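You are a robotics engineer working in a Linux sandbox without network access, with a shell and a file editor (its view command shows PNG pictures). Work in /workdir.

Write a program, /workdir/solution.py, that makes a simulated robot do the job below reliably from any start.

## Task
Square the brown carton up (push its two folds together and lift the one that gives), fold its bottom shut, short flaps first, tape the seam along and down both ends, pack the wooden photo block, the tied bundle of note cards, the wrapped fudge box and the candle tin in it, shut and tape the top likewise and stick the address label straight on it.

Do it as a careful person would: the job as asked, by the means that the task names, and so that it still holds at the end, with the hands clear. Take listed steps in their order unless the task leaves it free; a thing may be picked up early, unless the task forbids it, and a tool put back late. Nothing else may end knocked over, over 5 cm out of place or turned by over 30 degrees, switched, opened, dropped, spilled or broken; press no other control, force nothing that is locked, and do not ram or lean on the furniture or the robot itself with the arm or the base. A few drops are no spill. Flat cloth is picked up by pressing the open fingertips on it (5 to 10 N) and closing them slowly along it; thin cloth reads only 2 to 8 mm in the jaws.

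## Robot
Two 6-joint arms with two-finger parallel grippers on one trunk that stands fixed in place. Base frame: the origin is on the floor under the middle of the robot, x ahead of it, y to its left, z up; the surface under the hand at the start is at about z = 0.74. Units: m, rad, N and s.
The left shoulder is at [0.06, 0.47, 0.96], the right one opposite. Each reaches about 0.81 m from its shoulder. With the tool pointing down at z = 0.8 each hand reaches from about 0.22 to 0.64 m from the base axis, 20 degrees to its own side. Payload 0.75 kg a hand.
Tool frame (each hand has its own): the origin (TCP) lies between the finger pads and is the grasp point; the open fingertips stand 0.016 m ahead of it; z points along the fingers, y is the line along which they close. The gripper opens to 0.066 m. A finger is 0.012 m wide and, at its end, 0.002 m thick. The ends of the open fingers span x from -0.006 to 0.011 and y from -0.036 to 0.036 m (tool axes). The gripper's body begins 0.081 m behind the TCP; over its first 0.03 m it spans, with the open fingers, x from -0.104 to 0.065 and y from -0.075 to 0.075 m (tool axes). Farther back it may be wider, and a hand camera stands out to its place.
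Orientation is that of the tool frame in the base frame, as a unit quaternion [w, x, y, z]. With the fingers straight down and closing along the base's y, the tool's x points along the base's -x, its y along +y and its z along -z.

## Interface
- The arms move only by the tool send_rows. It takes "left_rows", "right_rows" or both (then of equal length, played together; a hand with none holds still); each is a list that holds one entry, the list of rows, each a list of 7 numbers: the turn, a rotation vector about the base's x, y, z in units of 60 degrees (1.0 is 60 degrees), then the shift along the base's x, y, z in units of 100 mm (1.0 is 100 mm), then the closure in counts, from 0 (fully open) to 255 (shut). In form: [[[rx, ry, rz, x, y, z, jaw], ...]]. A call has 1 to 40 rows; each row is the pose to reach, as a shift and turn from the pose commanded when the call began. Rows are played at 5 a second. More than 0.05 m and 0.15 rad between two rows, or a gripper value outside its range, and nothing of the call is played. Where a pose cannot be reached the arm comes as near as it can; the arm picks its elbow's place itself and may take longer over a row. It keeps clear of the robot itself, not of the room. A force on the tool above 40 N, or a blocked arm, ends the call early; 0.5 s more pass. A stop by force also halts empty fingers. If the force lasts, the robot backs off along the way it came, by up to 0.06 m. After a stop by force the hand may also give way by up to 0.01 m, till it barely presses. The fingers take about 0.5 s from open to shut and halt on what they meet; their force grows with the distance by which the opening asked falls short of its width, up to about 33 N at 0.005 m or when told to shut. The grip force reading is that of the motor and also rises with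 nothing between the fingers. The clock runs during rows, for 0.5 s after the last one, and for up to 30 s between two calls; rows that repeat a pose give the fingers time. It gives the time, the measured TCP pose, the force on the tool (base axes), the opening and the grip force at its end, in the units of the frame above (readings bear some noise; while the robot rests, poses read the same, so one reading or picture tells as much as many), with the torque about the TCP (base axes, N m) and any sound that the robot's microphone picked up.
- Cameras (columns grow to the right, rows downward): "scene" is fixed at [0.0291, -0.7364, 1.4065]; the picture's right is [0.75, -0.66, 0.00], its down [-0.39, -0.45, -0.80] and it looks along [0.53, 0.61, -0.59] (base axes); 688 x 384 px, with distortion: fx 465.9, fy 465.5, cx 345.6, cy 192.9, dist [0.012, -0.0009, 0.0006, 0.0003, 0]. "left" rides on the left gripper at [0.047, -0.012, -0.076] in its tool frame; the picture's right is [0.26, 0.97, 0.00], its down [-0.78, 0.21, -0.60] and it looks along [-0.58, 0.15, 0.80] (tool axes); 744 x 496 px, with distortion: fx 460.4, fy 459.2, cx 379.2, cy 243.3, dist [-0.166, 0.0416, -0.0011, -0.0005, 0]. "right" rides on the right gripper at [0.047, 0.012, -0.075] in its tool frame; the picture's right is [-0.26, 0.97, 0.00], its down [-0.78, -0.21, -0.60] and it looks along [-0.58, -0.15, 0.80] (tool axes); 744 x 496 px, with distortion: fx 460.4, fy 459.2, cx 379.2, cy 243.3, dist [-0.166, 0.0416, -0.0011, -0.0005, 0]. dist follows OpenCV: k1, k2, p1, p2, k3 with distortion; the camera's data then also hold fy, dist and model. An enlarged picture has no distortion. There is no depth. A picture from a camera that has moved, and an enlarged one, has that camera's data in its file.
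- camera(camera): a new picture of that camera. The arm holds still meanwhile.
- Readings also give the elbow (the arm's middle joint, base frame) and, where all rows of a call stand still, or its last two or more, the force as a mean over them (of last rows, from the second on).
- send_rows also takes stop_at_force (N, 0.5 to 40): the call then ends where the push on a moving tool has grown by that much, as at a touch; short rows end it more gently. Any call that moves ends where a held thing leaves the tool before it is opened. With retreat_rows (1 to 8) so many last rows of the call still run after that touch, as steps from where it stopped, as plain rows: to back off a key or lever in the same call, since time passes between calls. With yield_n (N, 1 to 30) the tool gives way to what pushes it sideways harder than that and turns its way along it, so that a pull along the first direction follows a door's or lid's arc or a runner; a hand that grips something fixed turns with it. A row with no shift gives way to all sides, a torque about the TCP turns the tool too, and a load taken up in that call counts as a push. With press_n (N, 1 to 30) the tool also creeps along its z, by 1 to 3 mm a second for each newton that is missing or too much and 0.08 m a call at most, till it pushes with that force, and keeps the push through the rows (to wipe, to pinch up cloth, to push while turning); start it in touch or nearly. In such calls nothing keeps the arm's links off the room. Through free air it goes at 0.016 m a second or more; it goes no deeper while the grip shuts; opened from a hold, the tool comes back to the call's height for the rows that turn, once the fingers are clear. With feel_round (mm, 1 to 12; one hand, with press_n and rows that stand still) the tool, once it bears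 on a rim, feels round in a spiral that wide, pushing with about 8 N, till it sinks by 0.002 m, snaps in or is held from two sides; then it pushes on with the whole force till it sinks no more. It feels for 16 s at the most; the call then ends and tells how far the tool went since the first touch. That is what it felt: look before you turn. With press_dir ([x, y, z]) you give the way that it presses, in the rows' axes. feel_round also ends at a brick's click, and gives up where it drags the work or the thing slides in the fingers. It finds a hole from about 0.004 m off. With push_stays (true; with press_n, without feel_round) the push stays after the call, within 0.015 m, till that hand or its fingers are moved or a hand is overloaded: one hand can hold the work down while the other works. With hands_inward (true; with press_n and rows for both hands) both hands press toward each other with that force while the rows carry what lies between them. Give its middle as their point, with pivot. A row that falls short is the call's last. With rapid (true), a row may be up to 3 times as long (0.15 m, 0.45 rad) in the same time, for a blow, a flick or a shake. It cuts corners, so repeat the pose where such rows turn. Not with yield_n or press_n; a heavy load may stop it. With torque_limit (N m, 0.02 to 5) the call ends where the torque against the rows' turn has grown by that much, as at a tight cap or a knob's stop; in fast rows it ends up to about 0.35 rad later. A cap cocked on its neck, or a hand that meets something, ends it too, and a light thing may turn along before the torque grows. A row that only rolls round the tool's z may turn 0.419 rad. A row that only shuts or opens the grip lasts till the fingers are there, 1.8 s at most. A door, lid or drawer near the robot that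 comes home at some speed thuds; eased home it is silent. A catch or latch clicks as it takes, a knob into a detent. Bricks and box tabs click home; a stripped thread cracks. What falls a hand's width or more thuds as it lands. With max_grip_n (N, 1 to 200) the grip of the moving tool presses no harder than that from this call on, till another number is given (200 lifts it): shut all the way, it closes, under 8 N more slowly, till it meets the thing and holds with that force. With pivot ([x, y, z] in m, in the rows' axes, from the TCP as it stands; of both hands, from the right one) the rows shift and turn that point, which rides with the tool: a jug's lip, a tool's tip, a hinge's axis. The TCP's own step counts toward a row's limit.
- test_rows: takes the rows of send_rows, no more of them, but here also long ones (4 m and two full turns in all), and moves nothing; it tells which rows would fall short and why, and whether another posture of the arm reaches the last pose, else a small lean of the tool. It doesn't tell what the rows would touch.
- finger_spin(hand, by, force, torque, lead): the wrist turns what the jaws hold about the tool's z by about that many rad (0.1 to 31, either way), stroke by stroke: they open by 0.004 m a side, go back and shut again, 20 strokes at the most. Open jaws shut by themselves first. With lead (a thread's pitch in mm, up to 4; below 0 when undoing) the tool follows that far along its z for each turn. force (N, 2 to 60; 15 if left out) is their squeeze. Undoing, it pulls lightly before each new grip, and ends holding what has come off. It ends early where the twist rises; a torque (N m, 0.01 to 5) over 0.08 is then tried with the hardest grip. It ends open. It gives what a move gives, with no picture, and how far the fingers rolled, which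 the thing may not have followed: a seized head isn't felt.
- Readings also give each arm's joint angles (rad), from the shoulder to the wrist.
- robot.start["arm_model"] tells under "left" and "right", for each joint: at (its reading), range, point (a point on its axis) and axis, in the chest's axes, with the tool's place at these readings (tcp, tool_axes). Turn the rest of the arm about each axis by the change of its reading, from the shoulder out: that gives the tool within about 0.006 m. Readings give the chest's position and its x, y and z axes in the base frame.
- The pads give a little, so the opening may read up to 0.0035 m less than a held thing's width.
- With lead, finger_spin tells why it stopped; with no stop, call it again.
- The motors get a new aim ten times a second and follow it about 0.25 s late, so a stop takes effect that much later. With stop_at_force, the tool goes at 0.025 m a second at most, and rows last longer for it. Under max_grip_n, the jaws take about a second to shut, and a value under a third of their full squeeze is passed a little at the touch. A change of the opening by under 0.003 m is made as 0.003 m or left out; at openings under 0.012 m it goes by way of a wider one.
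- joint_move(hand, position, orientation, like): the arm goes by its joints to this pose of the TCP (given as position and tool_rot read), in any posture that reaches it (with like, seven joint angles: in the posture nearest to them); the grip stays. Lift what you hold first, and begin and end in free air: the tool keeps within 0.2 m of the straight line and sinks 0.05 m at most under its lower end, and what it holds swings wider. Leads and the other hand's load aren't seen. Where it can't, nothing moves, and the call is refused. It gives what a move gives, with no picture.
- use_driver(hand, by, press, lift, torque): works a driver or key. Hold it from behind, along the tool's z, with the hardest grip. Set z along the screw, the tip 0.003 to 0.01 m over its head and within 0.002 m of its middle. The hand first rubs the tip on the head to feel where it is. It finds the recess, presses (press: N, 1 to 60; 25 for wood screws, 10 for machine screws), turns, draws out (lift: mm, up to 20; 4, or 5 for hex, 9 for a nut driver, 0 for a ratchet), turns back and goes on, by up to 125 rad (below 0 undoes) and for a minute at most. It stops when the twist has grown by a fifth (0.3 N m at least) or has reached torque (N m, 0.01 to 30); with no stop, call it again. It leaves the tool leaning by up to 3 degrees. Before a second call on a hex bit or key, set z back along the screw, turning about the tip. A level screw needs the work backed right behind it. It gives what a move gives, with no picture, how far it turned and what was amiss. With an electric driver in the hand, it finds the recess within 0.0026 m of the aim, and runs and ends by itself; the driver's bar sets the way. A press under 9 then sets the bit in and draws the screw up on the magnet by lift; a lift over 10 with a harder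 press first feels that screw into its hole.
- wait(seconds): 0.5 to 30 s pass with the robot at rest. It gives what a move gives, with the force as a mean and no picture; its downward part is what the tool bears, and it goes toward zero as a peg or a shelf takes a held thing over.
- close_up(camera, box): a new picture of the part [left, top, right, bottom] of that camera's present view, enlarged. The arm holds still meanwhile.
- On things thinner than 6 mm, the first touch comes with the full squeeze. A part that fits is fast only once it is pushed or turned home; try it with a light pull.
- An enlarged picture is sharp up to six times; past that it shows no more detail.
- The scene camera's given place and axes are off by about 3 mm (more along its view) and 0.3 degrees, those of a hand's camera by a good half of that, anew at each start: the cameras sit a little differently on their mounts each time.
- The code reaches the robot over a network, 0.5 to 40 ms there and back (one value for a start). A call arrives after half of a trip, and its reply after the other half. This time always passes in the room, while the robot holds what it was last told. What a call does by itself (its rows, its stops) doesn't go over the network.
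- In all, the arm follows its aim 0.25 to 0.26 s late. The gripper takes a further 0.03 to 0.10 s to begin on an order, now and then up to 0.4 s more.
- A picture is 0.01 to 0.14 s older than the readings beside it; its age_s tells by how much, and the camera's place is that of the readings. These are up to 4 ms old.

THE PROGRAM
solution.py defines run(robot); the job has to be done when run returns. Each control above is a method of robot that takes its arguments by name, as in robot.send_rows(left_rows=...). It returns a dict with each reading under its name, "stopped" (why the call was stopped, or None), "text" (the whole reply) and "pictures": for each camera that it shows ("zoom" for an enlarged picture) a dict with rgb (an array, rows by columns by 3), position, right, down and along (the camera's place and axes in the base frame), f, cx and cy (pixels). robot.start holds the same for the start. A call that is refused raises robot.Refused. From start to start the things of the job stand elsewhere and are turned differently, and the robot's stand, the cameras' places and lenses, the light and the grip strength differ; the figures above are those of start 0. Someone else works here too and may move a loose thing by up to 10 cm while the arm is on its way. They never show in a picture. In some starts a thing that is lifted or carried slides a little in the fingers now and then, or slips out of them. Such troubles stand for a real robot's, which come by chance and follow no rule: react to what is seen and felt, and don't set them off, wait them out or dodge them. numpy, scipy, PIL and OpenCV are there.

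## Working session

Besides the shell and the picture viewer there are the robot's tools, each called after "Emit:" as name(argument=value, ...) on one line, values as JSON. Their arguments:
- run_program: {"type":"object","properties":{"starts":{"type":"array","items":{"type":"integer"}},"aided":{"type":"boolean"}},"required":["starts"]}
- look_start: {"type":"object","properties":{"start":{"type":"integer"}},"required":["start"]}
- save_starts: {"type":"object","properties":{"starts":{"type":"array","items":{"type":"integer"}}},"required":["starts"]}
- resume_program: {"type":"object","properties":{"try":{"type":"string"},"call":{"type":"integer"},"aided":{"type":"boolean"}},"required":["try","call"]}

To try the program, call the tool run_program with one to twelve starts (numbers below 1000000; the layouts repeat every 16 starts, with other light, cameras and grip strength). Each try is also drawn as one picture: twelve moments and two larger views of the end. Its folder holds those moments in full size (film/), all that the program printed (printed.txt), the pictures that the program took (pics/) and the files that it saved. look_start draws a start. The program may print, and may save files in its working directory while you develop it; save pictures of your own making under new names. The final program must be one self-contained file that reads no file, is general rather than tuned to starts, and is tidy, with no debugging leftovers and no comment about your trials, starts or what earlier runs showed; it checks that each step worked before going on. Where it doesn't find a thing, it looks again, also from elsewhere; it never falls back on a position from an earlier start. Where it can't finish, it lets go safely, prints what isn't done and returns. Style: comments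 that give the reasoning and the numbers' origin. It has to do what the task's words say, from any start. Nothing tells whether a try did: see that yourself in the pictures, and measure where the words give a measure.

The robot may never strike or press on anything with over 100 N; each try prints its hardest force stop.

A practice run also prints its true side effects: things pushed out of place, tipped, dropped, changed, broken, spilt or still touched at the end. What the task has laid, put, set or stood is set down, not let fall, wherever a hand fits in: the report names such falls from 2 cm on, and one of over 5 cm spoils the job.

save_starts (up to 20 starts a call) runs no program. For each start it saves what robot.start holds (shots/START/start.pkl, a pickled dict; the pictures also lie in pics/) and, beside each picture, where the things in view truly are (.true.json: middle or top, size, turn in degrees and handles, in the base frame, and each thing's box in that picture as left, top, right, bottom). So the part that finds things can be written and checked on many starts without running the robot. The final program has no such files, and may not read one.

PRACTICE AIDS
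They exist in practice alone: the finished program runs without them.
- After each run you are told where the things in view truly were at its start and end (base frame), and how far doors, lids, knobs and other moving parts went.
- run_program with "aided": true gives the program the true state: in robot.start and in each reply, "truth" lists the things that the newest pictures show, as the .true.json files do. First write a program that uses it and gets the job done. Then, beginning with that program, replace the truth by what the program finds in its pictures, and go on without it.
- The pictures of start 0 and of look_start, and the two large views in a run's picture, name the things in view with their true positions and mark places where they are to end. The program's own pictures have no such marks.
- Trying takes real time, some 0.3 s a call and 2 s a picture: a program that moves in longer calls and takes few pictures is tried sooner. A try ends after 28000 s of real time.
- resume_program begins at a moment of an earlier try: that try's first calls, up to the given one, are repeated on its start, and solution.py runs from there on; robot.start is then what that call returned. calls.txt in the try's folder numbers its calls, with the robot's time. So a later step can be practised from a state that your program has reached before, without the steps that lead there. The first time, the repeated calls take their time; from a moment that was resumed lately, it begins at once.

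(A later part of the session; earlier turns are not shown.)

```bash
cd /workdir && cat src/a_base.py src/c_room.py src/d_arm.py
```

```text
import collections
import contextlib
import functools
import itertools
import math

import numpy as np
import cv2
from scipy.linalg import block_diag
from scipy.sparse.csgraph import shortest_path
from scipy.spatial import cKDTree
from scipy.spatial.transform import Rotation

X, Y, Z = np.eye(3)
DEG = math.pi / 180
SIDES = ("left", "right")
TABLE = 0.74
OPEN, SHUT = 0.066, 0.0  # openings of the jaws


class Failed(Exception):
    """A step did not work out."""


class Moved(Failed):
    """A thing isn't where it was, so the step has to be planned anew."""


class NoRoom(Failed):
    """No plan was found, so trying again is of no use."""


def vec(*a):
    return np.array(a, float)


def unit(v):
    v = np.asarray(v, float)
    return v / (np.linalg.norm(v) + 1e-12)


def rot(axis, angle=None):
    """Rotation matrix from an axis and angle, or from a rotation vector."""
    v = np.asarray(axis, float) if angle is None else unit(axis) * angle
    return cv2.Rodrigues(v.reshape(3, 1).copy())[0]


def rot_x(a):
    c, s = math.cos(a), math.sin(a)
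    return np.array([[1, 0, 0], [0, c, -s], [0, s, c]])


def rot_y(a):
    c, s = math.cos(a), math.sin(a)
    return np.array([[c, 0, s], [0, 1, 0], [-s, 0, c]])


def rot_z(a):
    c, s = math.cos(a), math.sin(a)
    return np.array([[c, -s, 0], [s, c, 0], [0, 0, 1]])


def rotvec(R):
    return Rotation.from_matrix(R).as_rotvec()


def pose(p=(0, 0, 0), R=None):
    T = np.eye(4)
    T[:3, 3] = p
    if R is not None:
        T[:3, :3] = R
    return T


def inv(T):
    return pose(-T[:3, :3].T @ T[:3, 3], T[:3, :3].T)


def apply(T, p):
    return np.asarray(p, float) @ T[:3, :3].T + T[:3, 3]


def shifted(T, d):
    return pose(T[:3, 3] + d, T[:3, :3])


def turned(T, axis, angle, about):
    """The pose T after a turn about a line through the point `about`."""
    R = rot(axis, angle)
    return pose(about + R @ (T[:3, 3] - about), R @ T[:3, :3])


def aim(z, y):
    """Tool axes with the fingers along z, closing as nearly along y as that allows."""
    z = unit(z)
    x = unit(cross(y, z))
    return np.column_stack([x, cross(z, x), z])


def blend(A, B, s):
    R = rot(rotvec(B[:3, :3] @ A[:3, :3].T) * s) @ A[:3, :3]
    return pose(A[:3, 3] + s * (B[:3, 3] - A[:3, 3]), R)


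def gap(A, B):
    """Distance and angle between two poses."""
    return np.linalg.norm(B[:3, 3] - A[:3, 3]), np.linalg.norm(rotvec(B[:3, :3] @ A[:3, :3].T))


def line(A, B, step=0.025, turn=0.1):
    """Poses from A (left out) to B in even steps."""
    d, a = gap(A, B)
    n = max(1, math.ceil(d / step), math.ceil(a / turn))
    return [blend(A, B, (i + 1) / n) for i in range(n)]


def wrap(a, period=2 * math.pi):
    return (a + period / 2) % period - period / 2


def cross(a, b):
    return vec(a[1] * b[2] - a[2] * b[1], a[2] * b[0] - a[0] * b[2], a[0] * b[1] - a[1] * b[0])


def heading(a):
    return vec(math.cos(a), math.sin(a), 0)


class Solid:
    """A box with half sizes `half` at the pose T; `round_` rounds its upright edges, up to a cylinder."""

    def __init__(self, T, half, round_=0.0):
        self.T, self.half, self.round = T, np.array(half, float), round_

    def distance(self, points):
        q = np.abs((points - self.T[:3, 3]) @ self.T[:3, :3]) - self.half
        xy = q[:, :2] + self.round
        flat = np.linalg.norm(np.maximum(xy, 0), axis=1) + np.minimum(xy.max(1), 0) - self.round
        return np.hypot(np.maximum(flat, 0), np.maximum(q[:, 2], 0)) + np.minimum(np.maximum(flat, q[:, 2]), 0)

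    def moved(self, T):
        return Solid(T @ self.T, self.half, self.round)

    def grown(self, by):
        return Solid(self.T, np.maximum(self.half + by, 1e-4), self.round and self.round + by)

    def skin(self, step=0.02):
        """Points on the surface."""
        grid = np.stack(np.meshgrid(*[np.linspace(-h, h, math.ceil(2 * h / step) + 1) for h in self.half]), -1)
        p = grid.reshape(-1, 3)
        p = p[(np.abs(p) > self.half - 1e-9).any(1)]
        core = np.clip(p[:, :2], self.round - self.half[:2], self.half[:2] - self.round)
        out = p[:, :2] - core
        p[:, :2] = core + out * np.minimum(1, self.round / (np.linalg.norm(out, axis=1, keepdims=True) + 1e-9))
        return apply(self.T, p)

    def hides(self, eye, points):
        """Which of the points lie behind this solid, seen from `eye`."""
        a, d = apply(inv(self.T), eye), (points - eye) @ self.T[:3, :3] + 1e-12
        t = np.sort([(-self.half - a) / d, (self.half - a) / d], axis=0)
        near, far = t[0].max(1), np.minimum(t[1].min(1), 1)
        hit = (near < far) & (far > 0)
        if self.round:
            hit &= self.distance(eye + (points - eye) * ((near + far) / 2)[:, None]) < 0
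        return hit

    def edges(self, eye, step):
        """The edges that face `eye`, cut into pieces: both ends of each piece, in own axes."""
        e, h = apply(inv(self.T), eye), self.half
        lines = []
        if self.round:
            a = np.linspace(0, 2 * math.pi, max(12, round(2 * math.pi * h[0] / step)) + 1)
            rim = np.c_[np.cos(a), np.sin(a), 0 * a] * h[0]
            for s in (-1, 1):
                ends = rim + Z * s * h[2]
                lines += [(p, q) for p, q in zip(ends, ends[1:]) if s * e[2] > h[2] or (e - p)[:2] @ p[:2] > 0]
                side = h[0] * heading(math.atan2(e[1], e[0]) + s * math.acos(min(1, h[0] / math.hypot(e[0], e[1]))))
                lines.append((side - Z * h[2], side + Z * h[2]))
        else:
            for k, s, t in itertools.product(range(3), (-1, 1), (-1, 1)):
                i, j = (k + 1) % 3, (k + 2) % 3
                if h[k] > 0.004 and (s * e[i] > h[i] or t * e[j] > h[j]):
                    lines.append(np.roll([(-1, s, t), (1, s, t)], k, axis=1) * h)
        cuts = [np.linspace(p, q, max(1, round(np.linalg.norm(q - p) / step)) + 1) for p, q in lines]
        return np.concatenate([np.stack([c[:-1], c[1:]], 1) for c in cuts] or [np.zeros((0, 2, 3))])


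def block(x0, x1, y0, y1, z0, z1):
    return Solid(pose(vec(x0 + x1, y0 + y1, z0 + z1) / 2), vec(x1 - x0, y1 - y0, z1 - z0) / 2)


def drum(x, y, radius, z0, z1):
    return Solid(pose(vec(x, y, (z0 + z1) / 2)), (radius, radius, (z1 - z0) / 2), radius)


def rod(a, b, half):
    return Solid(pose((a + b) / 2, aim(b - a, Y + 0.1 * X)), (half, half, np.linalg.norm(b - a) / 2 + half / 2))


def put(parts, T):
    return [part.moved(T) for part in parts]


def on_table(x, y, yaw, z=0.0):
    return pose((x, y, TABLE + z), rot_z(yaw))


def place_of(T):
    return vec(T[0, 3], T[1, 3], math.atan2(T[1, 0], T[0, 0]))


def spread_out(p, places):
    """A thing's points p as they lie at each of many places (x, y, yaw)."""
    c, s = np.cos(places[:, 2:]), np.sin(places[:, 2:])
    return np.stack(np.broadcast_arrays(places[:, :1] + c * p[:, 0] - s * p[:, 1],
                                        places[:, 1:2] + s * p[:, 0] + c * p[:, 1], TABLE + p[:, 2]), -1)


TIP = 0.016  # the fingertips stand this far ahead of the TCP
# A finger in sections: distance behind its tip, half width along the tool's x, thickness along y.
FINGER = [(0.0, 0.006, 0.002), (0.068, 0.028, 0.028), (0.09, 0.02, 0.03)]
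# The rest of the hand in tool axes, from the data sheet's bounds: finger rail, hand camera, bracket, motors.
HAND = [block(-0.02, 0.02, -0.075, 0.075, -0.102, -0.076), block(0.028, 0.065, -0.026, 0.026, -0.097, -0.064),
        block(-0.104, -0.062, -0.022, 0.022, -0.14, -0.095), block(-0.07, 0.0, -0.022, 0.022, -0.16, -0.125),
        block(-0.028, 0.028, -0.032, 0.032, -0.22, -0.1)]
HAND_SKIN = np.concatenate([part.skin(0.025) for part in HAND])


@functools.lru_cache(maxsize=64)
def finger_skin(width, beyond=0.0):
    """Points on both fingers in tool axes, from `beyond` behind the tips on."""
    back, half, thick = np.transpose(FINGER)
    return np.array([(s * np.interp(b, back, half), side * (width / 2 + t * np.interp(b, back, thick)), TIP - b)
                     for b in (0.0, 0.01, 0.02, 0.035, 0.05, 0.068, 0.09) if b >= beyond
                     for s in (-1, 0, 1) for t in (0, 1) for side in (-1, 1)])


def clearance(points, solids, enough=0.05):
    """How near the points come to the solids; any distance over `enough` counts as that."""
    low, high = points.min(0, initial=math.inf), points.max(0, initial=-math.inf)
    for solid in solids:
        size = np.abs(solid.T[:3, :3]) @ solid.half
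        if np.maximum(low - solid.T[:3, 3] - size, solid.T[:3, 3] - size - high).max() < max(enough, 0):
            enough = min(enough, solid.distance(points).min())
    return enough


# A soft joint comes to rest short of its aim: by its friction (rad, against the way it last moved) and by its
# share of the weight (rad per N m). Both are this arm type's figures, from commanded against read angles.
FRICTION_LAG = vec(4.3, 11.0, 9.3, 3.5, 2.7, 5.5) * 1e-3
WEIGHT_LAG = vec(0.0, 2.0, 2.1, 12.0, 7.7, 0.0) * 1e-3
SOFTNESS = vec(13.5, 4.0, 4.5, 13.0, 6.0, 50.0) * 1e-3  # rad per N m that a joint gives under a push


def at_tip(p, R):
    """The tool pose that puts the fingertips at p."""
    return pose(p - R[:, 2] * TIP, R)


def tip_of(T):
    return T[:3, 3] + T[:3, 2] * TIP


def hand_at(p, toward_x, toward_y, closing):
    """The fingertips at p, pointing down, with the hand leaning toward x and y by these angles (degrees)."""
    return at_tip(vec(*p), aim(-vec(math.tan(toward_x * DEG), math.tan(toward_y * DEG), 1), closing))


def joint_gap(a, b):
    """The length of a move by the joints; the first three carry the hand farther."""
    return np.abs((b - a) * vec(1.6, 1.6, 1.6, 1, 1, 1)).max(-1)


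def joint_line(a, b, step=0.12):
    """Joint angles from a (left out) to b, by default in steps that fit a row each."""
    return np.linspace(a, b, max(1, math.ceil(joint_gap(a, b) / step)) + 1)[1:]


def quaternion(R):
    x, y, z, w = Rotation.from_matrix(R).as_quat()
    return [float(w), float(x), float(y), float(z)]


class Arm:
    """One arm. `read` and `cmd` are in the motors' terms; `pose` and `goal` are true poses in the room."""

    def __init__(self, side, start):
        self.side = side
        self.motors, self.chain = (Chain(start["arm_model"][side], np.array(start["chest position"]), side)
                                   for _ in range(2))  # as the readings have it, and as it truly stands
        self.offset = np.zeros(6)  # true minus read joint angles, found by calibration
        self.way = np.zeros(6)  # -1..1: the way each joint last moved
        self.trim = np.zeros(6)  # what settling has added to the command
        self.carry()
        self.push, self.push_at = np.zeros(3), vec(0, 0, TIP)  # the force that the tool is to exert, and where
        self.jaw = OPEN
        self.astray = True  # the robot's commanded pose is known only roughly; at the start the arm has sagged from it
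        self.take(start)
        self.mount = inv(self.read) @ View(start["pictures"][side]).T
        self.rest()

    def take(self, reply):
        s = self.side
        w, x, y, z = reply[s + "_tool_rot"]
        self.read = pose(reply[s + "_position"], Rotation.from_quat([x, y, z, w]).as_matrix())
        joints = np.delete(np.array(reply[s + "_joint angles"]), 2) * self.chain.sign
        self.flip = joints[4] < 0
        q = self.motors.ik(self.read, self.flip)
        self.q_read = joints if q is None or np.abs(q - joints).max() > 0.02 else q
        self.force = np.array(reply[s + "_contact_force"])
        self.torque = np.array(reply[s + "_ft_torque"])
        self.width = reply[s + "_gripper_width"]

    @property
    def q(self):
        return self.q_read + self.offset

    @property
    def pose(self):
        return self.chain.fk(self.q)

    @property
    def tip(self):
        return tip_of(self.pose)

    @property
    def lag(self):
        """How far the tool is from where it was sent."""
        return self.pose[:3, 3] - self.goal[:3, 3]

    def rest(self):
        """The commanded pose is the measured one, as after a stop."""
        self.cmd, self.goal, self.q_goal = self.read.copy(), self.pose, self.q
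        self.way, self.trim = np.zeros(6), np.zeros(6)

    def ease(self, T, flip=False):
        """How far the joints stay from their limits at this pose (rad); below 0 it is out of reach."""
        q = self.chain.ik(T, flip)
        return -1.0 if q is None else min(self.chain.margin(q - self.offset), abs(q[4]) - 0.15)

    def skin(self, q, width):
        """Points on the hand, on what it holds and round the forearm, which is about 0.07 m thick."""
        elbow, wrist, T, axes = self.chain.links(q)
        forearm = np.linspace(wrist, elbow, 7)[:, None] + 0.038 * np.array([-Z, axes[1], -axes[1]])
        return np.r_[apply(T, np.r_[HAND_SKIN, finger_skin(width), self.held]), forearm.reshape(-1, 3)]

    @property
    def solids(self):
        elbow, wrist, T, _ = self.chain.links(self.q)
        back, half, thick = np.transpose(FINGER)
        fingers = [block(-np.interp(b, back, half), np.interp(b, back, half),
                         *sorted(side * (self.width / 2 + vec(0, np.interp(b, back, thick)))), TIP - b, TIP - b + 0.023)
                   for b in (0.023, 0.046, 0.069, 0.092) for side in (-1, 1)]
        return put(HAND + fingers, T) + [rod(wrist, elbow, 0.04), rod(elbow, self.chain.shoulder, 0.045)]

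    def carry(self, thing=None, grasp=np.eye(4), load=0.0):
        """Note what the hand holds, the tool's pose in that thing's axes, and its mass."""
        self.thing, self.grasp, self.load = thing, grasp, load
        parts = put(thing.parts, inv(grasp)) if thing else []
        self.held = np.concatenate([part.skin(0.03) for part in parts] or [np.zeros((0, 3))])
        self.load_at = self.held.mean(0) if thing else np.zeros(3)

    def command(self, T):
        """The motor angles to ask for so that the tool comes to rest at the true pose T."""
        q = self.chain.ik(T, self.flip)
        if q is None or self.chain.margin(q - self.offset) < -0.1:
            raise Failed(f"the {self.side} arm can't reach {np.round(T[:3, 3], 3)}")
        self.way = np.clip(self.way + (q - self.q_goal) / 0.003, -1, 1)
        self.trim *= np.exp(-np.abs(q - self.q_goal) / 0.1)
        self.goal, self.q_goal = T, q
        sag = WEIGHT_LAG * self.chain.weight_torques(q, self.load, self.load_at)
        give = SOFTNESS * self.chain.push_torques(q, self.push, self.push_at)
        q = q - self.offset - sag + give + FRICTION_LAG * self.way + self.trim
        return np.clip(q, self.chain.low + 0.01, self.chain.high - 0.01)


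class Rig:
    """The robot: both arms, moved by true poses, and the cameras."""

    def __init__(self, robot):
        self.robot = robot
        self.left, self.right = self.arms = [Arm(side, robot.start) for side in SIDES]
        self.heard = ""  # the text of the last reply

    def call(self, name, **args):
        reply = getattr(self.robot, name)(**args)
        self.heard = reply["text"]
        if "left_position" in reply:
            for arm in self.arms:
                arm.take(reply)
        return reply

    def play(self, paths, jaws=None, pushes=None, **options):
        """Move arms along lists of true poses, together; `jaws` gives new openings, `pushes` a push for each pose."""
        count = max(len(p) for p in paths.values())
        jaws = {arm: (jaws or {}).get(arm, arm.jaw) for arm in paths}
        steps = []
        last = {arm: arm.cmd for arm in paths}
        for i in range(count):
            for arm in pushes or ():
                arm.push = pushes[arm][i]
            to = {arm: arm.motors.fk(arm.command(p[min(i, len(p) - 1)])) for arm, p in paths.items()}
            # A row may be 0.05 m and 0.15 rad long.
            n = max(len(line(last[arm], to[arm], 0.048, 0.145)) for arm in paths)
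            steps += [{arm: blend(last[arm], to[arm], (k + 1) / n) for arm in paths} for k in range(n)]
            last = to
        for i in range(0, len(steps), 40):
            args = {}
            for arm in paths:
                rows = [np.r_[rotvec(s[arm][:3, :3] @ arm.cmd[:3, :3].T) / (60 * DEG),
                              (s[arm][:3, 3] - arm.cmd[:3, 3]) * 10, round(255 * (1 - jaws[arm] / OPEN))].tolist()
                        for s in steps[i:i + 40]]
                args[arm.side + "_rows"] = [rows]
            reply = self.call("send_rows", **args, **options)
            for arm in paths:
                arm.cmd, arm.jaw = steps[i:i + 40][-1][arm], jaws[arm]
            self.check(reply, paths)

    def check(self, reply, moved):
        if reply["stopped"] and "now the measured one" in reply["text"]:
            for arm in self.arms:
                arm.rest()
        elif reply["stopped"] or "out of reach" in reply["text"]:
            for arm in moved:
                arm.rest()
                arm.astray = True
        else:
            return
        raise Failed(f"a move ended early: {reply['stopped'] or 'out of reach'}")

    def go(self, arm, *poses, step=0.025, turn=0.1, jaw=None, **options):
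        """Straight lines through the poses."""
        path = []
        for T in poses:
            path += line(path[-1] if path else arm.goal, T, step, turn)
        self.play({arm: path}, None if jaw is None else {arm: jaw}, **options)

    def both(self, left, right, step=0.025, turn=0.1, jaws=None, **options):
        goals = dict(zip(self.arms, (left, right)))
        n = max(len(line(arm.goal, T, step, turn)) for arm, T in goals.items())
        self.play({arm: [blend(arm.goal, T, (i + 1) / n) for i in range(n)] for arm, T in goals.items()},
                  jaws, **options)

    def shift(self, arm, d, **options):
        self.go(arm, shifted(arm.goal, d), **options)

    def grip(self, arm, jaw, **options):
        self.play({arm: [arm.goal]}, {arm: jaw}, **options)

    def swing(self, arm, T):
        """Through free air by the joints, which keeps off the wrist's singular line."""
        q = arm.chain.ik(T, arm.flip)
        if q is None:
            raise Failed(f"the {arm.side} arm can't reach {np.round(T[:3, 3], 3)}")
        self.play({arm: [arm.chain.fk(p) for p in joint_line(arm.q_goal, q)]})

    def jump(self, arm, q):
        """A short joint_move. It can bend the wrist the other way, and it sets the commanded pose anew."""
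        before, arm.flip = arm.flip, q[4] < 0
        try:
            asked = arm.command(arm.chain.fk(q))
        finally:
            arm.flip = before
        arm.cmd, arm.astray = arm.motors.fk(asked), False
        like = np.insert(asked * arm.chain.sign, 2, 0).tolist()
        self.check(self.call("joint_move", hand=arm.side, position=arm.cmd[:3, 3].tolist(),
                             orientation=quaternion(arm.cmd[:3, :3]), like=like), [arm])

    def regain(self):
        """Make sure that the commanded poses are known."""
        for arm in self.arms:
            if arm.astray:
                self.jump(arm, arm.q - vec(0, 0.05, 0, 0, 0, 0))

    def settle(self, *arms, within=0.0015, tries=2):
        """In free air: trim the command until the readings say that the tool is at its goal."""
        for _ in range(tries):
            off = [arm for arm in arms if np.linalg.norm(arm.lag) > within]
            if not off:
                return
            for arm in off:
                miss = np.clip(arm.q_goal - arm.q, -0.04, 0.04)
                # A joint that must turn back has to cross its friction band first.
                back = (miss * arm.way < 0) & (np.abs(miss) > 0.002)
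                arm.trim += np.where(miss * arm.way < 0, 0, 0.8 * miss)
                arm.way = np.where(back, 0.8 * np.sign(miss), arm.way)
            self.play({arm: [arm.goal] for arm in off})

    def look(self, source):
        """A picture from an arm's camera or, with None, from the scene camera; a hand's has its true pose."""
        name = source.side if source else "scene"
        return self.placed(View(self.call("camera", camera=name)["pictures"][name]), source)

    def zoom(self, source, box):
        reply = self.call("close_up", camera=source.side if source else "scene", box=[int(b) for b in box])
        return self.placed(View(reply["pictures"]["zoom"]), source)

    def placed(self, view, source):
        view.arm = source
        if source:
            view.q_read, view.width = source.q_read.copy(), source.width
            view.T = source.pose @ source.mount
        return view
```

```bash
cd /workdir && cat src/g_things.py
```

```text
def patch(x0, x1, y0, y1, z, n=5, m=5):
    """An even grid of points on a level rectangle."""
    return np.array([(x, y, z) for x in np.linspace(x0, x1, n) for y in np.linspace(y0, y1, m)])


def ring(x, y, radius, z, n=16):
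    return np.array([vec(x, y, z) + radius * heading(a) for a in np.arange(n) * 2 * math.pi / n])


def outline(a, b, z, n=6):
    """Points round a level rectangle with the half sizes a and b."""
    return np.array([p for s in (-1, 1) for t in np.linspace(-1, 1, 2 * n + 1)[1::2]
                     for p in ((s * a, t * b, z), (t * a, s * b, z))])


class Thing:
    """Something rigid on the table. `parts` and `spots` are in its own axes, with the origin on the table."""

    def __init__(self, name, parts, spots, yaws, grid, least, details=(), clutter=()):
        self.name, self.parts, self.spots, self.yaws, self.grid = name, parts, spots, yaws, grid
        self.least = least  # the edge support and the colour score from which it counts as seen
        self.details = list(details)  # spots that are worth a test only near the thing
        self.clutter = list(clutter)  # parts that stand in the way but show no clean edges
        self.place = None  # x, y, yaw; None while it isn't known to lie on the table

    @property
    def T(self):
        return on_table(*self.place)

    @property
    def solids(self):
        return put(self.parts + self.clutter, self.T)

    def check(self, pictures, place, reach=0.006):
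        """Whether the pictures show the thing at about this place; if so, its exact place is noted."""
        turn = 0.1 if self.yaws[1] > self.yaws[0] else 1e-4
        fit = Fit(pictures, lambda p: put(self.parts, on_table(*p)), place, (0.01, 0.01, turn), reach)
        return self.accept(fit, colour_match(pictures, self.spots, fit.p[None])[0])

    def accept(self, fit, colour):
        seen = fit.support > self.least[0] and colour > self.least[1]
        if seen:
            self.place = fit.p
        return seen

    def find(self, pictures, low, high):
        """The same for anywhere between two corners."""
        step, turn = self.grid
        place = search(pictures, self.spots, (*low, self.yaws[0]), (*high, self.yaws[1]), (step, step, turn))
        if self.details:
            place = search(pictures, self.spots + self.details, (*place[:2] - 0.02, self.yaws[0]),
                           (*place[:2] + 0.02, self.yaws[1]), (0.004, 0.004, 9 * DEG))
        return self.check(pictures, place, step / 4)


class Ware(Thing):
    """A thing to pack; its x runs across its narrow side. Without a length it is round."""

    def __init__(self, name, width, length, height, paint, least):
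        self.width, self.height, self.round = width, height, length is None
        self.grip_level = height - (0.012 if height < 0.03 else 0.014)
        a, b = width / 2, (length or width) / 2
        self.bay = block(-a - 0.018, a + 0.018, -0.015, 0.015, 0, height)  # with the room that the fingers need
        if self.round:
            part, yaws, details = drum(0, 0, a, 0, height), (0, 0), [("edge", 1, ring(0, 0, a, height))]
            spots = [(paint, 1, ring(0, 0, 0.65 * a, height, 10)), (paint, -0.5, ring(0, 0, a + 0.012, height, 10))]
        else:
            part, yaws = block(-a, a, -b, b, 0, height), (-90 * DEG, 90 * DEG)
            spots = [(paint, 1, patch(-0.6 * a, 0.6 * a, -0.7 * b, 0.7 * b, height, 2, 4)),
                     (paint, -0.5, outline(a + 0.012, b + 0.012, height, 2))]
            details = [("edge", 1.5, outline(a, b, height)), ("edge", -0.7, outline(a + 0.009, b + 0.009, height / 2))]
        super().__init__(name, [part], spots, yaws, (0.012, 60 * DEG), (0.55, least), details)


def wares():
    """In the order of packing. Only a part of the photo is of one colour."""
    return [Ware("photo block", 0.054, 0.076, 0.024, "photo", 0.04), Ware("note cards", 0.052, 0.074, 0.020, "mint", 0.3),
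            Ware("fudge box", 0.050, 0.068, 0.034, "pink", 0.3), Ware("candle tin", 0.052, None, 0.035, "purple", 0.3)]


def flat_carton():
    """Its x runs from the left fold to the right one; the bottom flaps lie toward -y, the robot's side."""
    spots = [("card", 1, np.r_[outline(0.155, 0.105, 0.006, 4), patch(-0.08, 0.08, -0.04, 0.04, 0.006, 2, 2)]),
             ("card", -1, outline(0.185, 0.133, 0.004, 4))]
    parts = [block(-0.171, 0.171, -0.048, 0.048, 0, 0.007), block(-0.169, 0.169, -0.119, 0.119, 0, 0.0069)]
    return Thing("flat carton", parts, spots, (-140 * DEG, -40 * DEG), (0.025, 12 * DEG), (0.3, 0.6))


GUN_AXIS = 0.029  # height of the lying gun's middle plane


def tape_gun():
    """The origin is under the roller, x points from the handle to the roller, y to the side of the tape roll."""
    parts = [block(-0.294, -0.167, 0.021, 0.042, 0.012, 0.046), drum(-0.1055, 0.060, 0.054, 0.005, 0.054),
             drum(0, 0, 0.012, 0.004, 0.054)]
    spots = [("red", 1, ring(-0.1055, 0.060, 0.025, 0.055, 8)), ("orange", 1, ring(-0.1055, 0.060, 0.046, 0.054, 10)),
             ("red", 1, patch(-0.285, -0.175, 0.028, 0.035, 0.046, 6, 2)),
             ("red", -0.5, patch(-0.285, -0.175, 0.0, 0.063, 0.03, 4, 2))]
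    return Thing("tape gun", parts, spots, (-60 * DEG, 60 * DEG), (0.016, 10 * DEG), (0.55, 1.8),
                 clutter=[block(-0.18, 0.0, 0.0, 0.06, 0, 0.054)])


LABEL_LEVEL = 0.075


def address_label():
    """The label on its feeder; x runs along it, from the end that stands out."""
    z = LABEL_LEVEL
    rim = np.r_[patch(-0.01, 0.075, -0.049, 0.049, z, 5, 2), patch(0.072, 0.072, -0.03, 0.03, z, 1, 4)]
    inner = patch(-0.045, 0.045, -0.03, 0.03, z, 5, 3)
    spots = [("light", 1, inner), ("light", -1, rim), ("slate", 1, rim), ("slate", -0.5, inner)]
    details = [("edge", 1, outline(0.057, 0.038, z)), ("light", 1, outline(0.054, 0.035, z))]
    return Thing("address label", [block(-0.057, 0.057, -0.038, 0.038, z - 0.0004, z)], spots, (-60 * DEG, 60 * DEG),
                 (0.012, 12 * DEG), (0.52, 0.6), details, [block(-0.034, 0.086, -0.06, 0.06, 0, z - 0.001)])


def straight_edge(pictures, low, high, span, across):
    """Find a long straight edge at the table's level that crosses the axis `across` (0 or 1) between low and high.

    Gives where it crosses, in the middle of the span.
    """
    places, along = np.arange(low, high, 0.002), np.linspace(*span, 14)
    slopes = np.arange(-4, 4.1, 0.5) * DEG
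    points = np.zeros((len(slopes), len(places), len(along), 3)) + TABLE
    points[..., across] = places[:, None] + slopes[:, None, None] * (along - along.mean())
    points[..., 1 - across] = along
    step, count = 0, 0
    for picture in pictures:
        (a, seen_a), (b, seen_b) = (picture.pixels(points + s * 0.003 * np.eye(3)[across]) for s in (-1, 1))
        seen = seen_a & seen_b & (sample(picture.paint("card"), b if across == 0 else a) < 0.3)
        step = step + np.clip(sample(picture.light, b) - sample(picture.light, a), -0.25, 0.25) * seen
        count = count + seen
    score = step.sum(2) / (count.sum(2) + 10) * (1 if across == 0 else -1)
    return places[np.unravel_index(score.argmax(), score.shape)[1]], score.max() / 0.25


CARD = 0.0035  # the card's thickness
LONG, WIDE = 0.1 + CARD / 2, 0.07 + CARD / 2  # from the box's middle to the middle planes of its walls
FLAP = 0.07
FOOT = block(-LONG, LONG, -WIDE, WIDE, 0, 0.01)
RIM_BOTTOM_UP, RIM_UPRIGHT = 0.167, 0.098  # height of the long flaps' creases; the short ones' lie 4 mm lower


class Box:
    """The squared carton, standing. Its x runs along the seam, toward the robot's right."""

    name = "box"

    def __init__(self, place, rim, flaps=(0, 0, 0, 0)):
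        self.place, self.rim = vec(*place), rim
        self.taped = False
        self.corner = 90 * DEG  # angle from the long walls to the short ones
        self.flaps = vec(*flaps) * DEG  # inward angles of the upper flaps at -x, +x (short) and -y, +y (long)

    @property
    def T(self):
        return on_table(*self.place)

    @property
    def top(self):
        return self.rim + CARD / 2

    @property
    def state(self):
        return np.r_[self.place, self.corner, self.flaps]

    @property
    def parts(self):
        return self.model(np.r_[0, 0, 0, self.state[3:]], 0)

    @property
    def solids(self):
        return self.model(self.state)

    def model(self, p, level=TABLE):
        """The four walls, then their flaps. Taped shut, it is one block."""
        if self.taped:
            u, v = LONG + CARD / 2, WIDE + CARD / 2
            return [block(-u, u, -v, v, 0, self.top).moved(pose((p[0], p[1], level), rot_z(p[2])))]
        u, v = X * LONG, heading(p[3]) * WIDE
        walls, flaps = [], []
        for middle, along, hinge, angle in zip((-u, u, -v, v), (-v, v, u, -u), self.rim - vec(4, 4, 0, 0) / 1e3, p[4:]):
            F = pose((p[0], p[1], level), rot_z(p[2])) @ pose(middle + Z * hinge, rot_z(math.atan2(along[1], along[0])))
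            half = np.linalg.norm(along)
            walls.append(block(-half, half, -CARD / 2, CARD / 2, -hinge, 0).moved(F))
            flaps.append(block(CARD - half, half - CARD, -CARD / 2, CARD / 2, 0, FLAP).moved(F @ pose(R=rot_x(-angle))))
        return walls + flaps

    def find(self, pictures, within, loose=()):
        """Whether the box shows up to `within` from where it is thought to be; if so, its state is noted.

        The flaps in `loose` may stand at any angle.
        """
        spread = np.r_[0.01, 0.01, 0.1, 0.1, [0.15 if k in loose else 0.05 for k in range(4)]]
        spots = [("card", 1, np.concatenate([part.grown(-0.004).skin(0.05)[::2] for part in self.parts]))]
        span = vec(within, within, 0.15 + 3 * within)
        place = search(pictures, spots, self.place - span, self.place + span, (0.014, 0.014, 0.12))
        fits = [Fit(pictures, self.model, np.r_[p, self.state[3:]], spread, 0.008) for p in (self.place, place)]
        state = max(fits, key=lambda fit: fit.support).p
        for k in loose:
            tries = [np.r_[state[:4 + k], a, state[5 + k:]] for a in np.arange(-90, 111, 4) * DEG]
            # Print and other creases give any angle marks of about 0.5, so only what lies above that counts.
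            state = max(tries, key=lambda p: (edge_marks(pictures, self.model(p), 0.0025, [4 + k]) - 0.6).sum() -
                        abs(p[4 + k] - self.flaps[k]))
        fits.append(Fit(pictures, self.model, state, spread, 0.004))
        return self.accept(max(fits, key=lambda fit: fit.support))

    def accept(self, fit):
        seen = fit.support > 0.58
        if seen:
            self.place, self.corner, self.flaps = fit.p[:3], fit.p[3], fit.p[4:]
        return seen
```

```bash
cd /workdir && cat src/h_bench.py
```

```text
GAP = 0.025  # what a travelling arm keeps clear: for the tracking error, cut corners and the models' roughness
EASE = 0.15  # rad from the joint limits; the command lies up to 0.1 rad beyond the pose under a push
TRUNK = [block(-0.23, 0.18, -0.62, 0.62, 0.6, 0.82), block(-0.25, -0.12, -0.06, 0.06, 0, 1.6)]  # the arms' deck, the mast

Hand = collections.namedtuple("Hand", "arm T width flip", defaults=(SHUT, False))


def gate(flip):
    """Joint angles high up, ahead of the shoulder, at which the wrist can change the way it is bent."""
    return vec(0, -0.4, 1.7, 0, -0.35 if flip else 0.35, 0)


class Sweep:
    """The room that a step takes with these hands and solids, and how well the arms reach their poses."""

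    def __init__(self, hands, solids=()):
        self.hands, self.solids = list(hands), list(solids)

    def __add__(self, other):
        return Sweep(self.hands + other.hands, self.solids + other.solids)

    def points(self):
        return np.concatenate([h.arm.skin(h.arm.chain.ik(h.T, h.flip), h.width) for h in self.hands] +
                              [solid.skin(0.025) for solid in self.solids])

    @property
    def low(self):
        """The points at which a ware would be in the way; the tallest is 0.035 m high."""
        return self.points[self.points[:, 2] < TABLE + 0.047]

    def merit(self, solids, gap=GAP, ease=EASE):
        """1 with reach and room to spare, below 0 without."""
        merit = 1.0
        for h in self.hands:
            merit = min(merit, h.arm.ease(h.T, h.flip) / ease)
            if merit < 0:
                return merit
        return min(merit, clearance(self.points, solids, gap) / gap)


def choose(options, merit, what):
    """Of the pairs (cost, option), the option whose merit exceeds its cost by most."""
    best, top = None, -math.inf
    for cost, option in sorted(options, key=lambda pair: pair[0]):
        if 1 - cost <= top:
            break
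        value = merit(option)
        if value > 0 and value - cost > top:
            best, top = option, value - cost
    if best is None:
        raise NoRoom(f"there is no room or reach for {what}")
    return best


def shortest_way(arm, nodes, clear):
    """From the first of the joint angles `nodes` to the second. Only the legs of the best way so far are tested."""
    places = np.array([arm.chain.fk(q)[:3, 3] for q in nodes])
    cost = 0.1 + joint_gap(nodes[:, None], nodes) + 3 * np.linalg.norm(places[:, None] - places, axis=2)
    passed = set()
    for _ in range(600):
        toward = shortest_path(cost, indices=1, return_predecessors=True)[1]
        if toward[0] < 0:
            break
        way = [0]
        while way[-1] != 1:
            way.append(toward[way[-1]])
        for leg in zip(way, way[1:]):
            if leg not in passed and not all(map(clear, joint_line(*nodes[list(leg)], 0.06))):
                cost[leg] = cost[leg[::-1]] = math.inf
                break
            passed.add(leg)
        else:
            return nodes[way[1:]]


class Bench(Rig):
    """The robot with what it knows of the table."""

    def __init__(self, robot):
        super().__init__(robot)
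        self.wares, self.flat, self.gun, self.label = wares(), flat_carton(), tape_gun(), address_label()
        self.box = None
        self.front = self.edge = None  # x of the table's front edge, y of its left one
        self.table, self.backdrop = block(0.2, 1.2, -1.3, 0.5, 0.5, TABLE), []
        self.grey = {}  # the table's colour in each hand's camera
        self.spots = {}  # where the carton is to be for each step
        self.wanted = np.zeros((0, 3))  # low points that later steps will sweep

    def other(self, arm):
        return self.right if arm is self.left else self.left

    def solids(self, things):
        return [solid for thing in things if thing and thing.place is not None for solid in thing.solids]

    def fixtures(self, *but):
        """What has to stay where it is."""
        return TRUNK + self.backdrop + self.solids(t for t in (self.gun, self.label) if t not in but)

    def things(self, *but):
        """All that stands on the table."""
        return self.fixtures(*but) + self.solids(t for t in self.wares + [self.flat, self.box] if t not in but)

    def room(self, arm):
        return self.things() + [self.table] + self.other(arm).solids

    def route(self, arm, start, end):
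        """Joint angles, from start (left out) to end, between which straight joint moves keep clear of the room."""
        solids, width = self.room(arm), max(arm.jaw, round(arm.width, 3))
        ends = [(arm.chain.fk(q), clearance(arm.skin(q, width), solids, GAP)) for q in (start, end)]

        def clear(q):
            # Where an end lies nearer than GAP to something, the way has only to gain room from there.
            p = arm.chain.fk(q)[:3, 3]
            need = min(GAP, *(room + gain * np.linalg.norm(p - T[:3, 3]) for T, room in ends)) - 0.003
            return clearance(arm.skin(q, width), solids, GAP) >= need

        vias = [arm.chain.ik(PARK[arm.side]), gate(start[4] < 0)]
        for gain, turns in ((0.15, [0]), (0.08, [90, 180, 270]), (0.03, [45, 135, 225, 315])):
            for q, (T, _) in zip((start, end), ends):
                back = unit((arm.chain.shoulder - T[:3, 3]) * vec(1, 1, 0))
                ways = [far * rot_z(turn * DEG) @ back for turn in turns for far in (0.025, 0.08)]
                if turns == [0]:
                    ways += [0 * Z, -0.06 * T[:3, 2]]
                    vias += [q - vec(0, lift, 0, 0, 0, 0) for lift in (0.2, 0.5)]
                vias += [arm.chain.ik(shifted(T, Z * up + way), q[4] < 0) for up in (0.01, 0.04, 0.1, 0.2) for way in ways]
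            nodes = [start, end] + [q for q in vias if arm.chain.margin(q) > 0.05 and q[4] * start[4] > 0 and clear(q)]
            way = shortest_way(arm, np.array(nodes), clear)
            if way is not None:
                return way
        raise NoRoom(f"the {arm.side} arm finds no free way")

    def travel(self, arm, T, flip=False, jaw=None):
        """Through free air to the pose T."""
        end = arm.chain.ik(T, flip)
        if end is None:
            raise Failed(f"the {arm.side} arm can't reach {np.round(T[:3, 3], 3)}")
        if flip != arm.flip:
            self.travel(arm, arm.chain.fk(gate(arm.flip)), arm.flip)
            self.jump(arm, gate(flip))
        for q in self.route(arm, arm.q_goal, end):
            self.swing(arm, arm.chain.fk(q))
        if jaw is not None and jaw != arm.jaw:
            self.grip(arm, jaw)

    def park(self, *arms):
        for arm in arms or self.arms:
            if gap(arm.goal, PARK[arm.side])[0] > 0.01:
                self.travel(arm, PARK[arm.side], jaw=OPEN)

    def picture(self, arm, subject):
        """A picture from where the hand is, with all that may hide the subject."""
        return Picture(self.look(arm), self.grey[arm.side], self.other(arm).solids + self.things(subject)[len(TRUNK):])

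    def view(self, arms, subject, target, way, distance):
        """A picture of the target from about this direction and distance, by the arm that does it best."""
        spokes = aim(way, X + Y)
        options = [(off / 90 + abs(far - 1) + abs(roll) / 900 + 0.2 * k, (arm, eye, roll * DEG))
                   for k, arm in enumerate(arms) for far in (1, 0.85, 1.2) for roll in range(-120, 121, 40)
                   for off in (0, 12, 25, 40) for turn in range(0, 360 if off else 1, 45)
                   for eye in [target + far * distance * spokes @ rot_z(turn * DEG) @ rot_y(off * DEG) @ Z]]
        rooms = {arm: self.room(arm) for arm in arms}
        near = target + ring(0, 0, 0.2 * distance, 0, 8)

        def merit(option):
            arm, eye, roll = option
            hidden = np.any([solid.hides(eye, near) for solid in self.other(arm).solids], axis=0).mean()
            return Sweep([Hand(arm, eye_pose(arm, eye, target, roll), OPEN)]).merit(rooms[arm], 0.035) - hidden

        arm, eye, roll = choose(options, merit, f"a look at the {subject.name}")
        self.travel(arm, eye_pose(arm, eye, target, roll), jaw=OPEN)
        return self.picture(arm, subject)

    def nearer_first(self, point):
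        return sorted((arm for arm in self.arms if not arm.thing),
                      key=lambda arm: np.linalg.norm(point - arm.chain.shoulder))

    def seek(self, thing):
        """Look for a thing that isn't where it was, from one new place after another."""
        middle, pictures = apply(thing.T, thing.parts[0].T[:3, 3]), []
        for k, aside in enumerate([(0, 0), (0, 0.1), (0, -0.1), (0.08, 0), (-0.08, 0)]):
            target = middle + vec(*aside, 0)
            pictures.append(self.view(self.nearer_first(target), thing, target, vec(-0.3, 3 * aside[1], 1), 0.36))
            reach = 0.14 + 0.04 * k
            if thing.find(pictures, thing.place[:2] - reach, thing.place[:2] + reach):
                return
        raise Failed(f"the {thing.name} can't be found")

    def confirm(self, thing, *pictures):
        """Take the thing's exact place from the pictures. If it has moved, find it and have the step begin anew."""
        before = thing.T
        if not thing.check(pictures, thing.place):
            if not thing.find(pictures, thing.place[:2] - 0.05, thing.place[:2] + 0.05):
                self.seek(thing)
            raise Moved(f"the {thing.name} keeps moving")
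        if gap(before, thing.T)[0] > 0.012:
            raise Moved(f"the {thing.name} keeps moving")

    def see_box(self, within=0.02, loose=(), arms=None):
        """Fit the box to a picture from either side, and to more if these don't show it."""
        box, pictures = self.box, []
        middle = apply(box.T, Z * box.rim)
        for k, way in enumerate([(-0.5, -0.5, 1), (-0.4, 0.6, 1), (-0.8, 0, 1), (0, 0, 1)]):
            able = arms or self.nearer_first(middle + 2 * Y * way[1])
            pictures.append(self.view(able, box, middle, vec(*way), 0.36 if k < 2 else 0.42))
            if k and box.find(pictures, within if k == 1 else 0.12, loose):
                return pictures
        raise Failed("the box can't be made out")

    def feel(self, arm, way, most=0.03):
        """Go on in small steps until the fingers meet something: the tool then stays 3 mm behind its goal."""
        free = arm.lag @ way
        for _ in range(round(most / 0.0025)):
            self.shift(arm, 0.0025 * way)
            if free - arm.lag @ way > 0.003:
                return
        raise Failed(f"the {arm.side} hand doesn't meet what it feels for")

    def hold(self, arm, thing, grasp, load):
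        """From now on the thing rides with the hand."""
        arm.carry(thing, grasp, load)
        arm.held_width, thing.place = arm.width, None

    def check_grip(self, arm):
        if arm.width < arm.held_width - 0.008:
            raise Failed(f"the {arm.thing.name} has slipped from the fingers")

    def release(self, arm, jaw):
        arm.thing.place = place_of(arm.goal @ inv(arm.grasp))
        arm.carry()
        self.grip(arm, jaw, max_grip_n=200)

    def attempt(self, action, *args, tries=3):
        """Do an action that begins with a look, and do it again if it goes wrong."""
        while True:
            try:
                return action(self, *args)
            except Failed as why:
                tries -= 0.4 if isinstance(why, Moved) else 1
                if tries <= 0 or isinstance(why, NoRoom):
                    raise
                self.recover(why)

    def recover(self, why):
        """Stop pushing, and make sure that the commanded poses are known again."""
        for arm in self.arms:
            arm.push, arm.push_at = np.zeros(3), vec(0, 0, TIP)
        self.regain()


# Camera places as for the calibration, in a row over the table.
SURVEY_EYES = {"left": [(0.36, 0.33, 1.17, 0), (0.36, 0.2, 1.17, 0), (0.36, 0.07, 1.17, 0)],
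               "right": [(0.36, -0.12, 1.2, 0), (0.36, -0.3, 1.2, 10), (0.36, -0.48, 1.2, -20), (0.36, -0.64, 1.2, 0)]}


def survey(bench):
    """Calibrate the arms and find the table and all the things."""
    slanted, steep = calibrate(bench), []
    for moved in ((0, 0, 0, 0), (-0.04, 0, -0.05, 20), (0.04, 0, -0.08, -20)):
        eyes = {side: np.add(places, moved) for side, places in SURVEY_EYES.items()}
        steep += tour(bench, eyes, lambda eye: vec(eye[0] + 0.05, eye[1], TABLE))
        bench.grey = {arm.side: table_grey([view for view in steep if view.arm is arm]) for arm in bench.arms}
        above, aside = ([Picture(view, bench.grey[view.arm.side]) for view in views] for views in (steep, slanted))
        missing = find_things(bench, above, above + aside)
        if not missing:
            return
    raise Failed(f"the {missing} can't be found")


def find_things(bench, above, around):
    """Returns the name of something that the pictures don't show, if there is any."""
    front, clear = straight_edge(above, 0.18, 0.36, (-0.55, 0.12), 0)
    edge, also = straight_edge(around, 0.05, 0.55, (front + 0.02, front + 0.35), 1)
    back, too = straight_edge(around, front + 0.3, front + 0.5, (edge - 0.68, edge - 0.38), 0)
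    if min(clear, also, too) < 0.2:
        return "table's edge"
    # The leaflet, 0.42 m wide, stands on the line `back` and leans away by 36 degrees. Other things stand behind it.
    leaflet = block(-0.012, 0.03, -0.25, 0.25, 0, 0.33).moved(pose((back, edge - 0.525, TABLE), rot_y(36 * DEG)))
    bench.front, bench.edge = front, edge
    bench.backdrop = [leaflet, block(back + 0.06, 1.2, -1.3, 0.6, TABLE, TABLE + 0.2)]
    areas = [(ware, above, (front, -0.25), (back, edge)) for ware in bench.wares]
    areas += [(bench.flat, above, (front + 0.05, -0.45), (back - 0.08, 0.05)),
              (bench.gun, above, (front + 0.22, -0.85), (back + 0.08, -0.28)),
              (bench.label, around, (front + 0.22, -0.2), (back + 0.04, edge - 0.05))]
    missing = [thing.name for thing, *area in areas if thing.place is None and not thing.find(*area)]
    return missing and missing[0]


def touch_table(bench):
    """The cameras leave the height open by some 4 mm; each hand feels the table to settle it."""
    for arm in bench.arms:
        side = 1 if arm is bench.left else -1
        options = [(abs(x - 0.38) + abs(y - side * 0.1) + lean / 100, hand_at((x, y, TABLE), 0, side * lean, closing))
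                   for x in np.arange(bench.front + 0.03, 0.55, 0.02) for y in np.arange(-0.6, bench.edge - 0.03, 0.02)
                   for lean in (0, 12) for closing in (Y, side * X)]
        T = choose(options, lambda T: Sweep([Hand(arm, T)]).merit(bench.things()), "feeling the table")
        bench.travel(arm, shifted(T, 0.05 * Z), jaw=SHUT)
        bench.go(arm, shifted(T, 0.013 * Z), step=0.012)
        bench.feel(arm, -Z)
        arm.chain.shoulder[2] += TABLE - arm.tip[2]
        arm.goal = arm.chain.fk(arm.q_goal)
        bench.shift(arm, 0.06 * Z)
        bench.park(arm)
```

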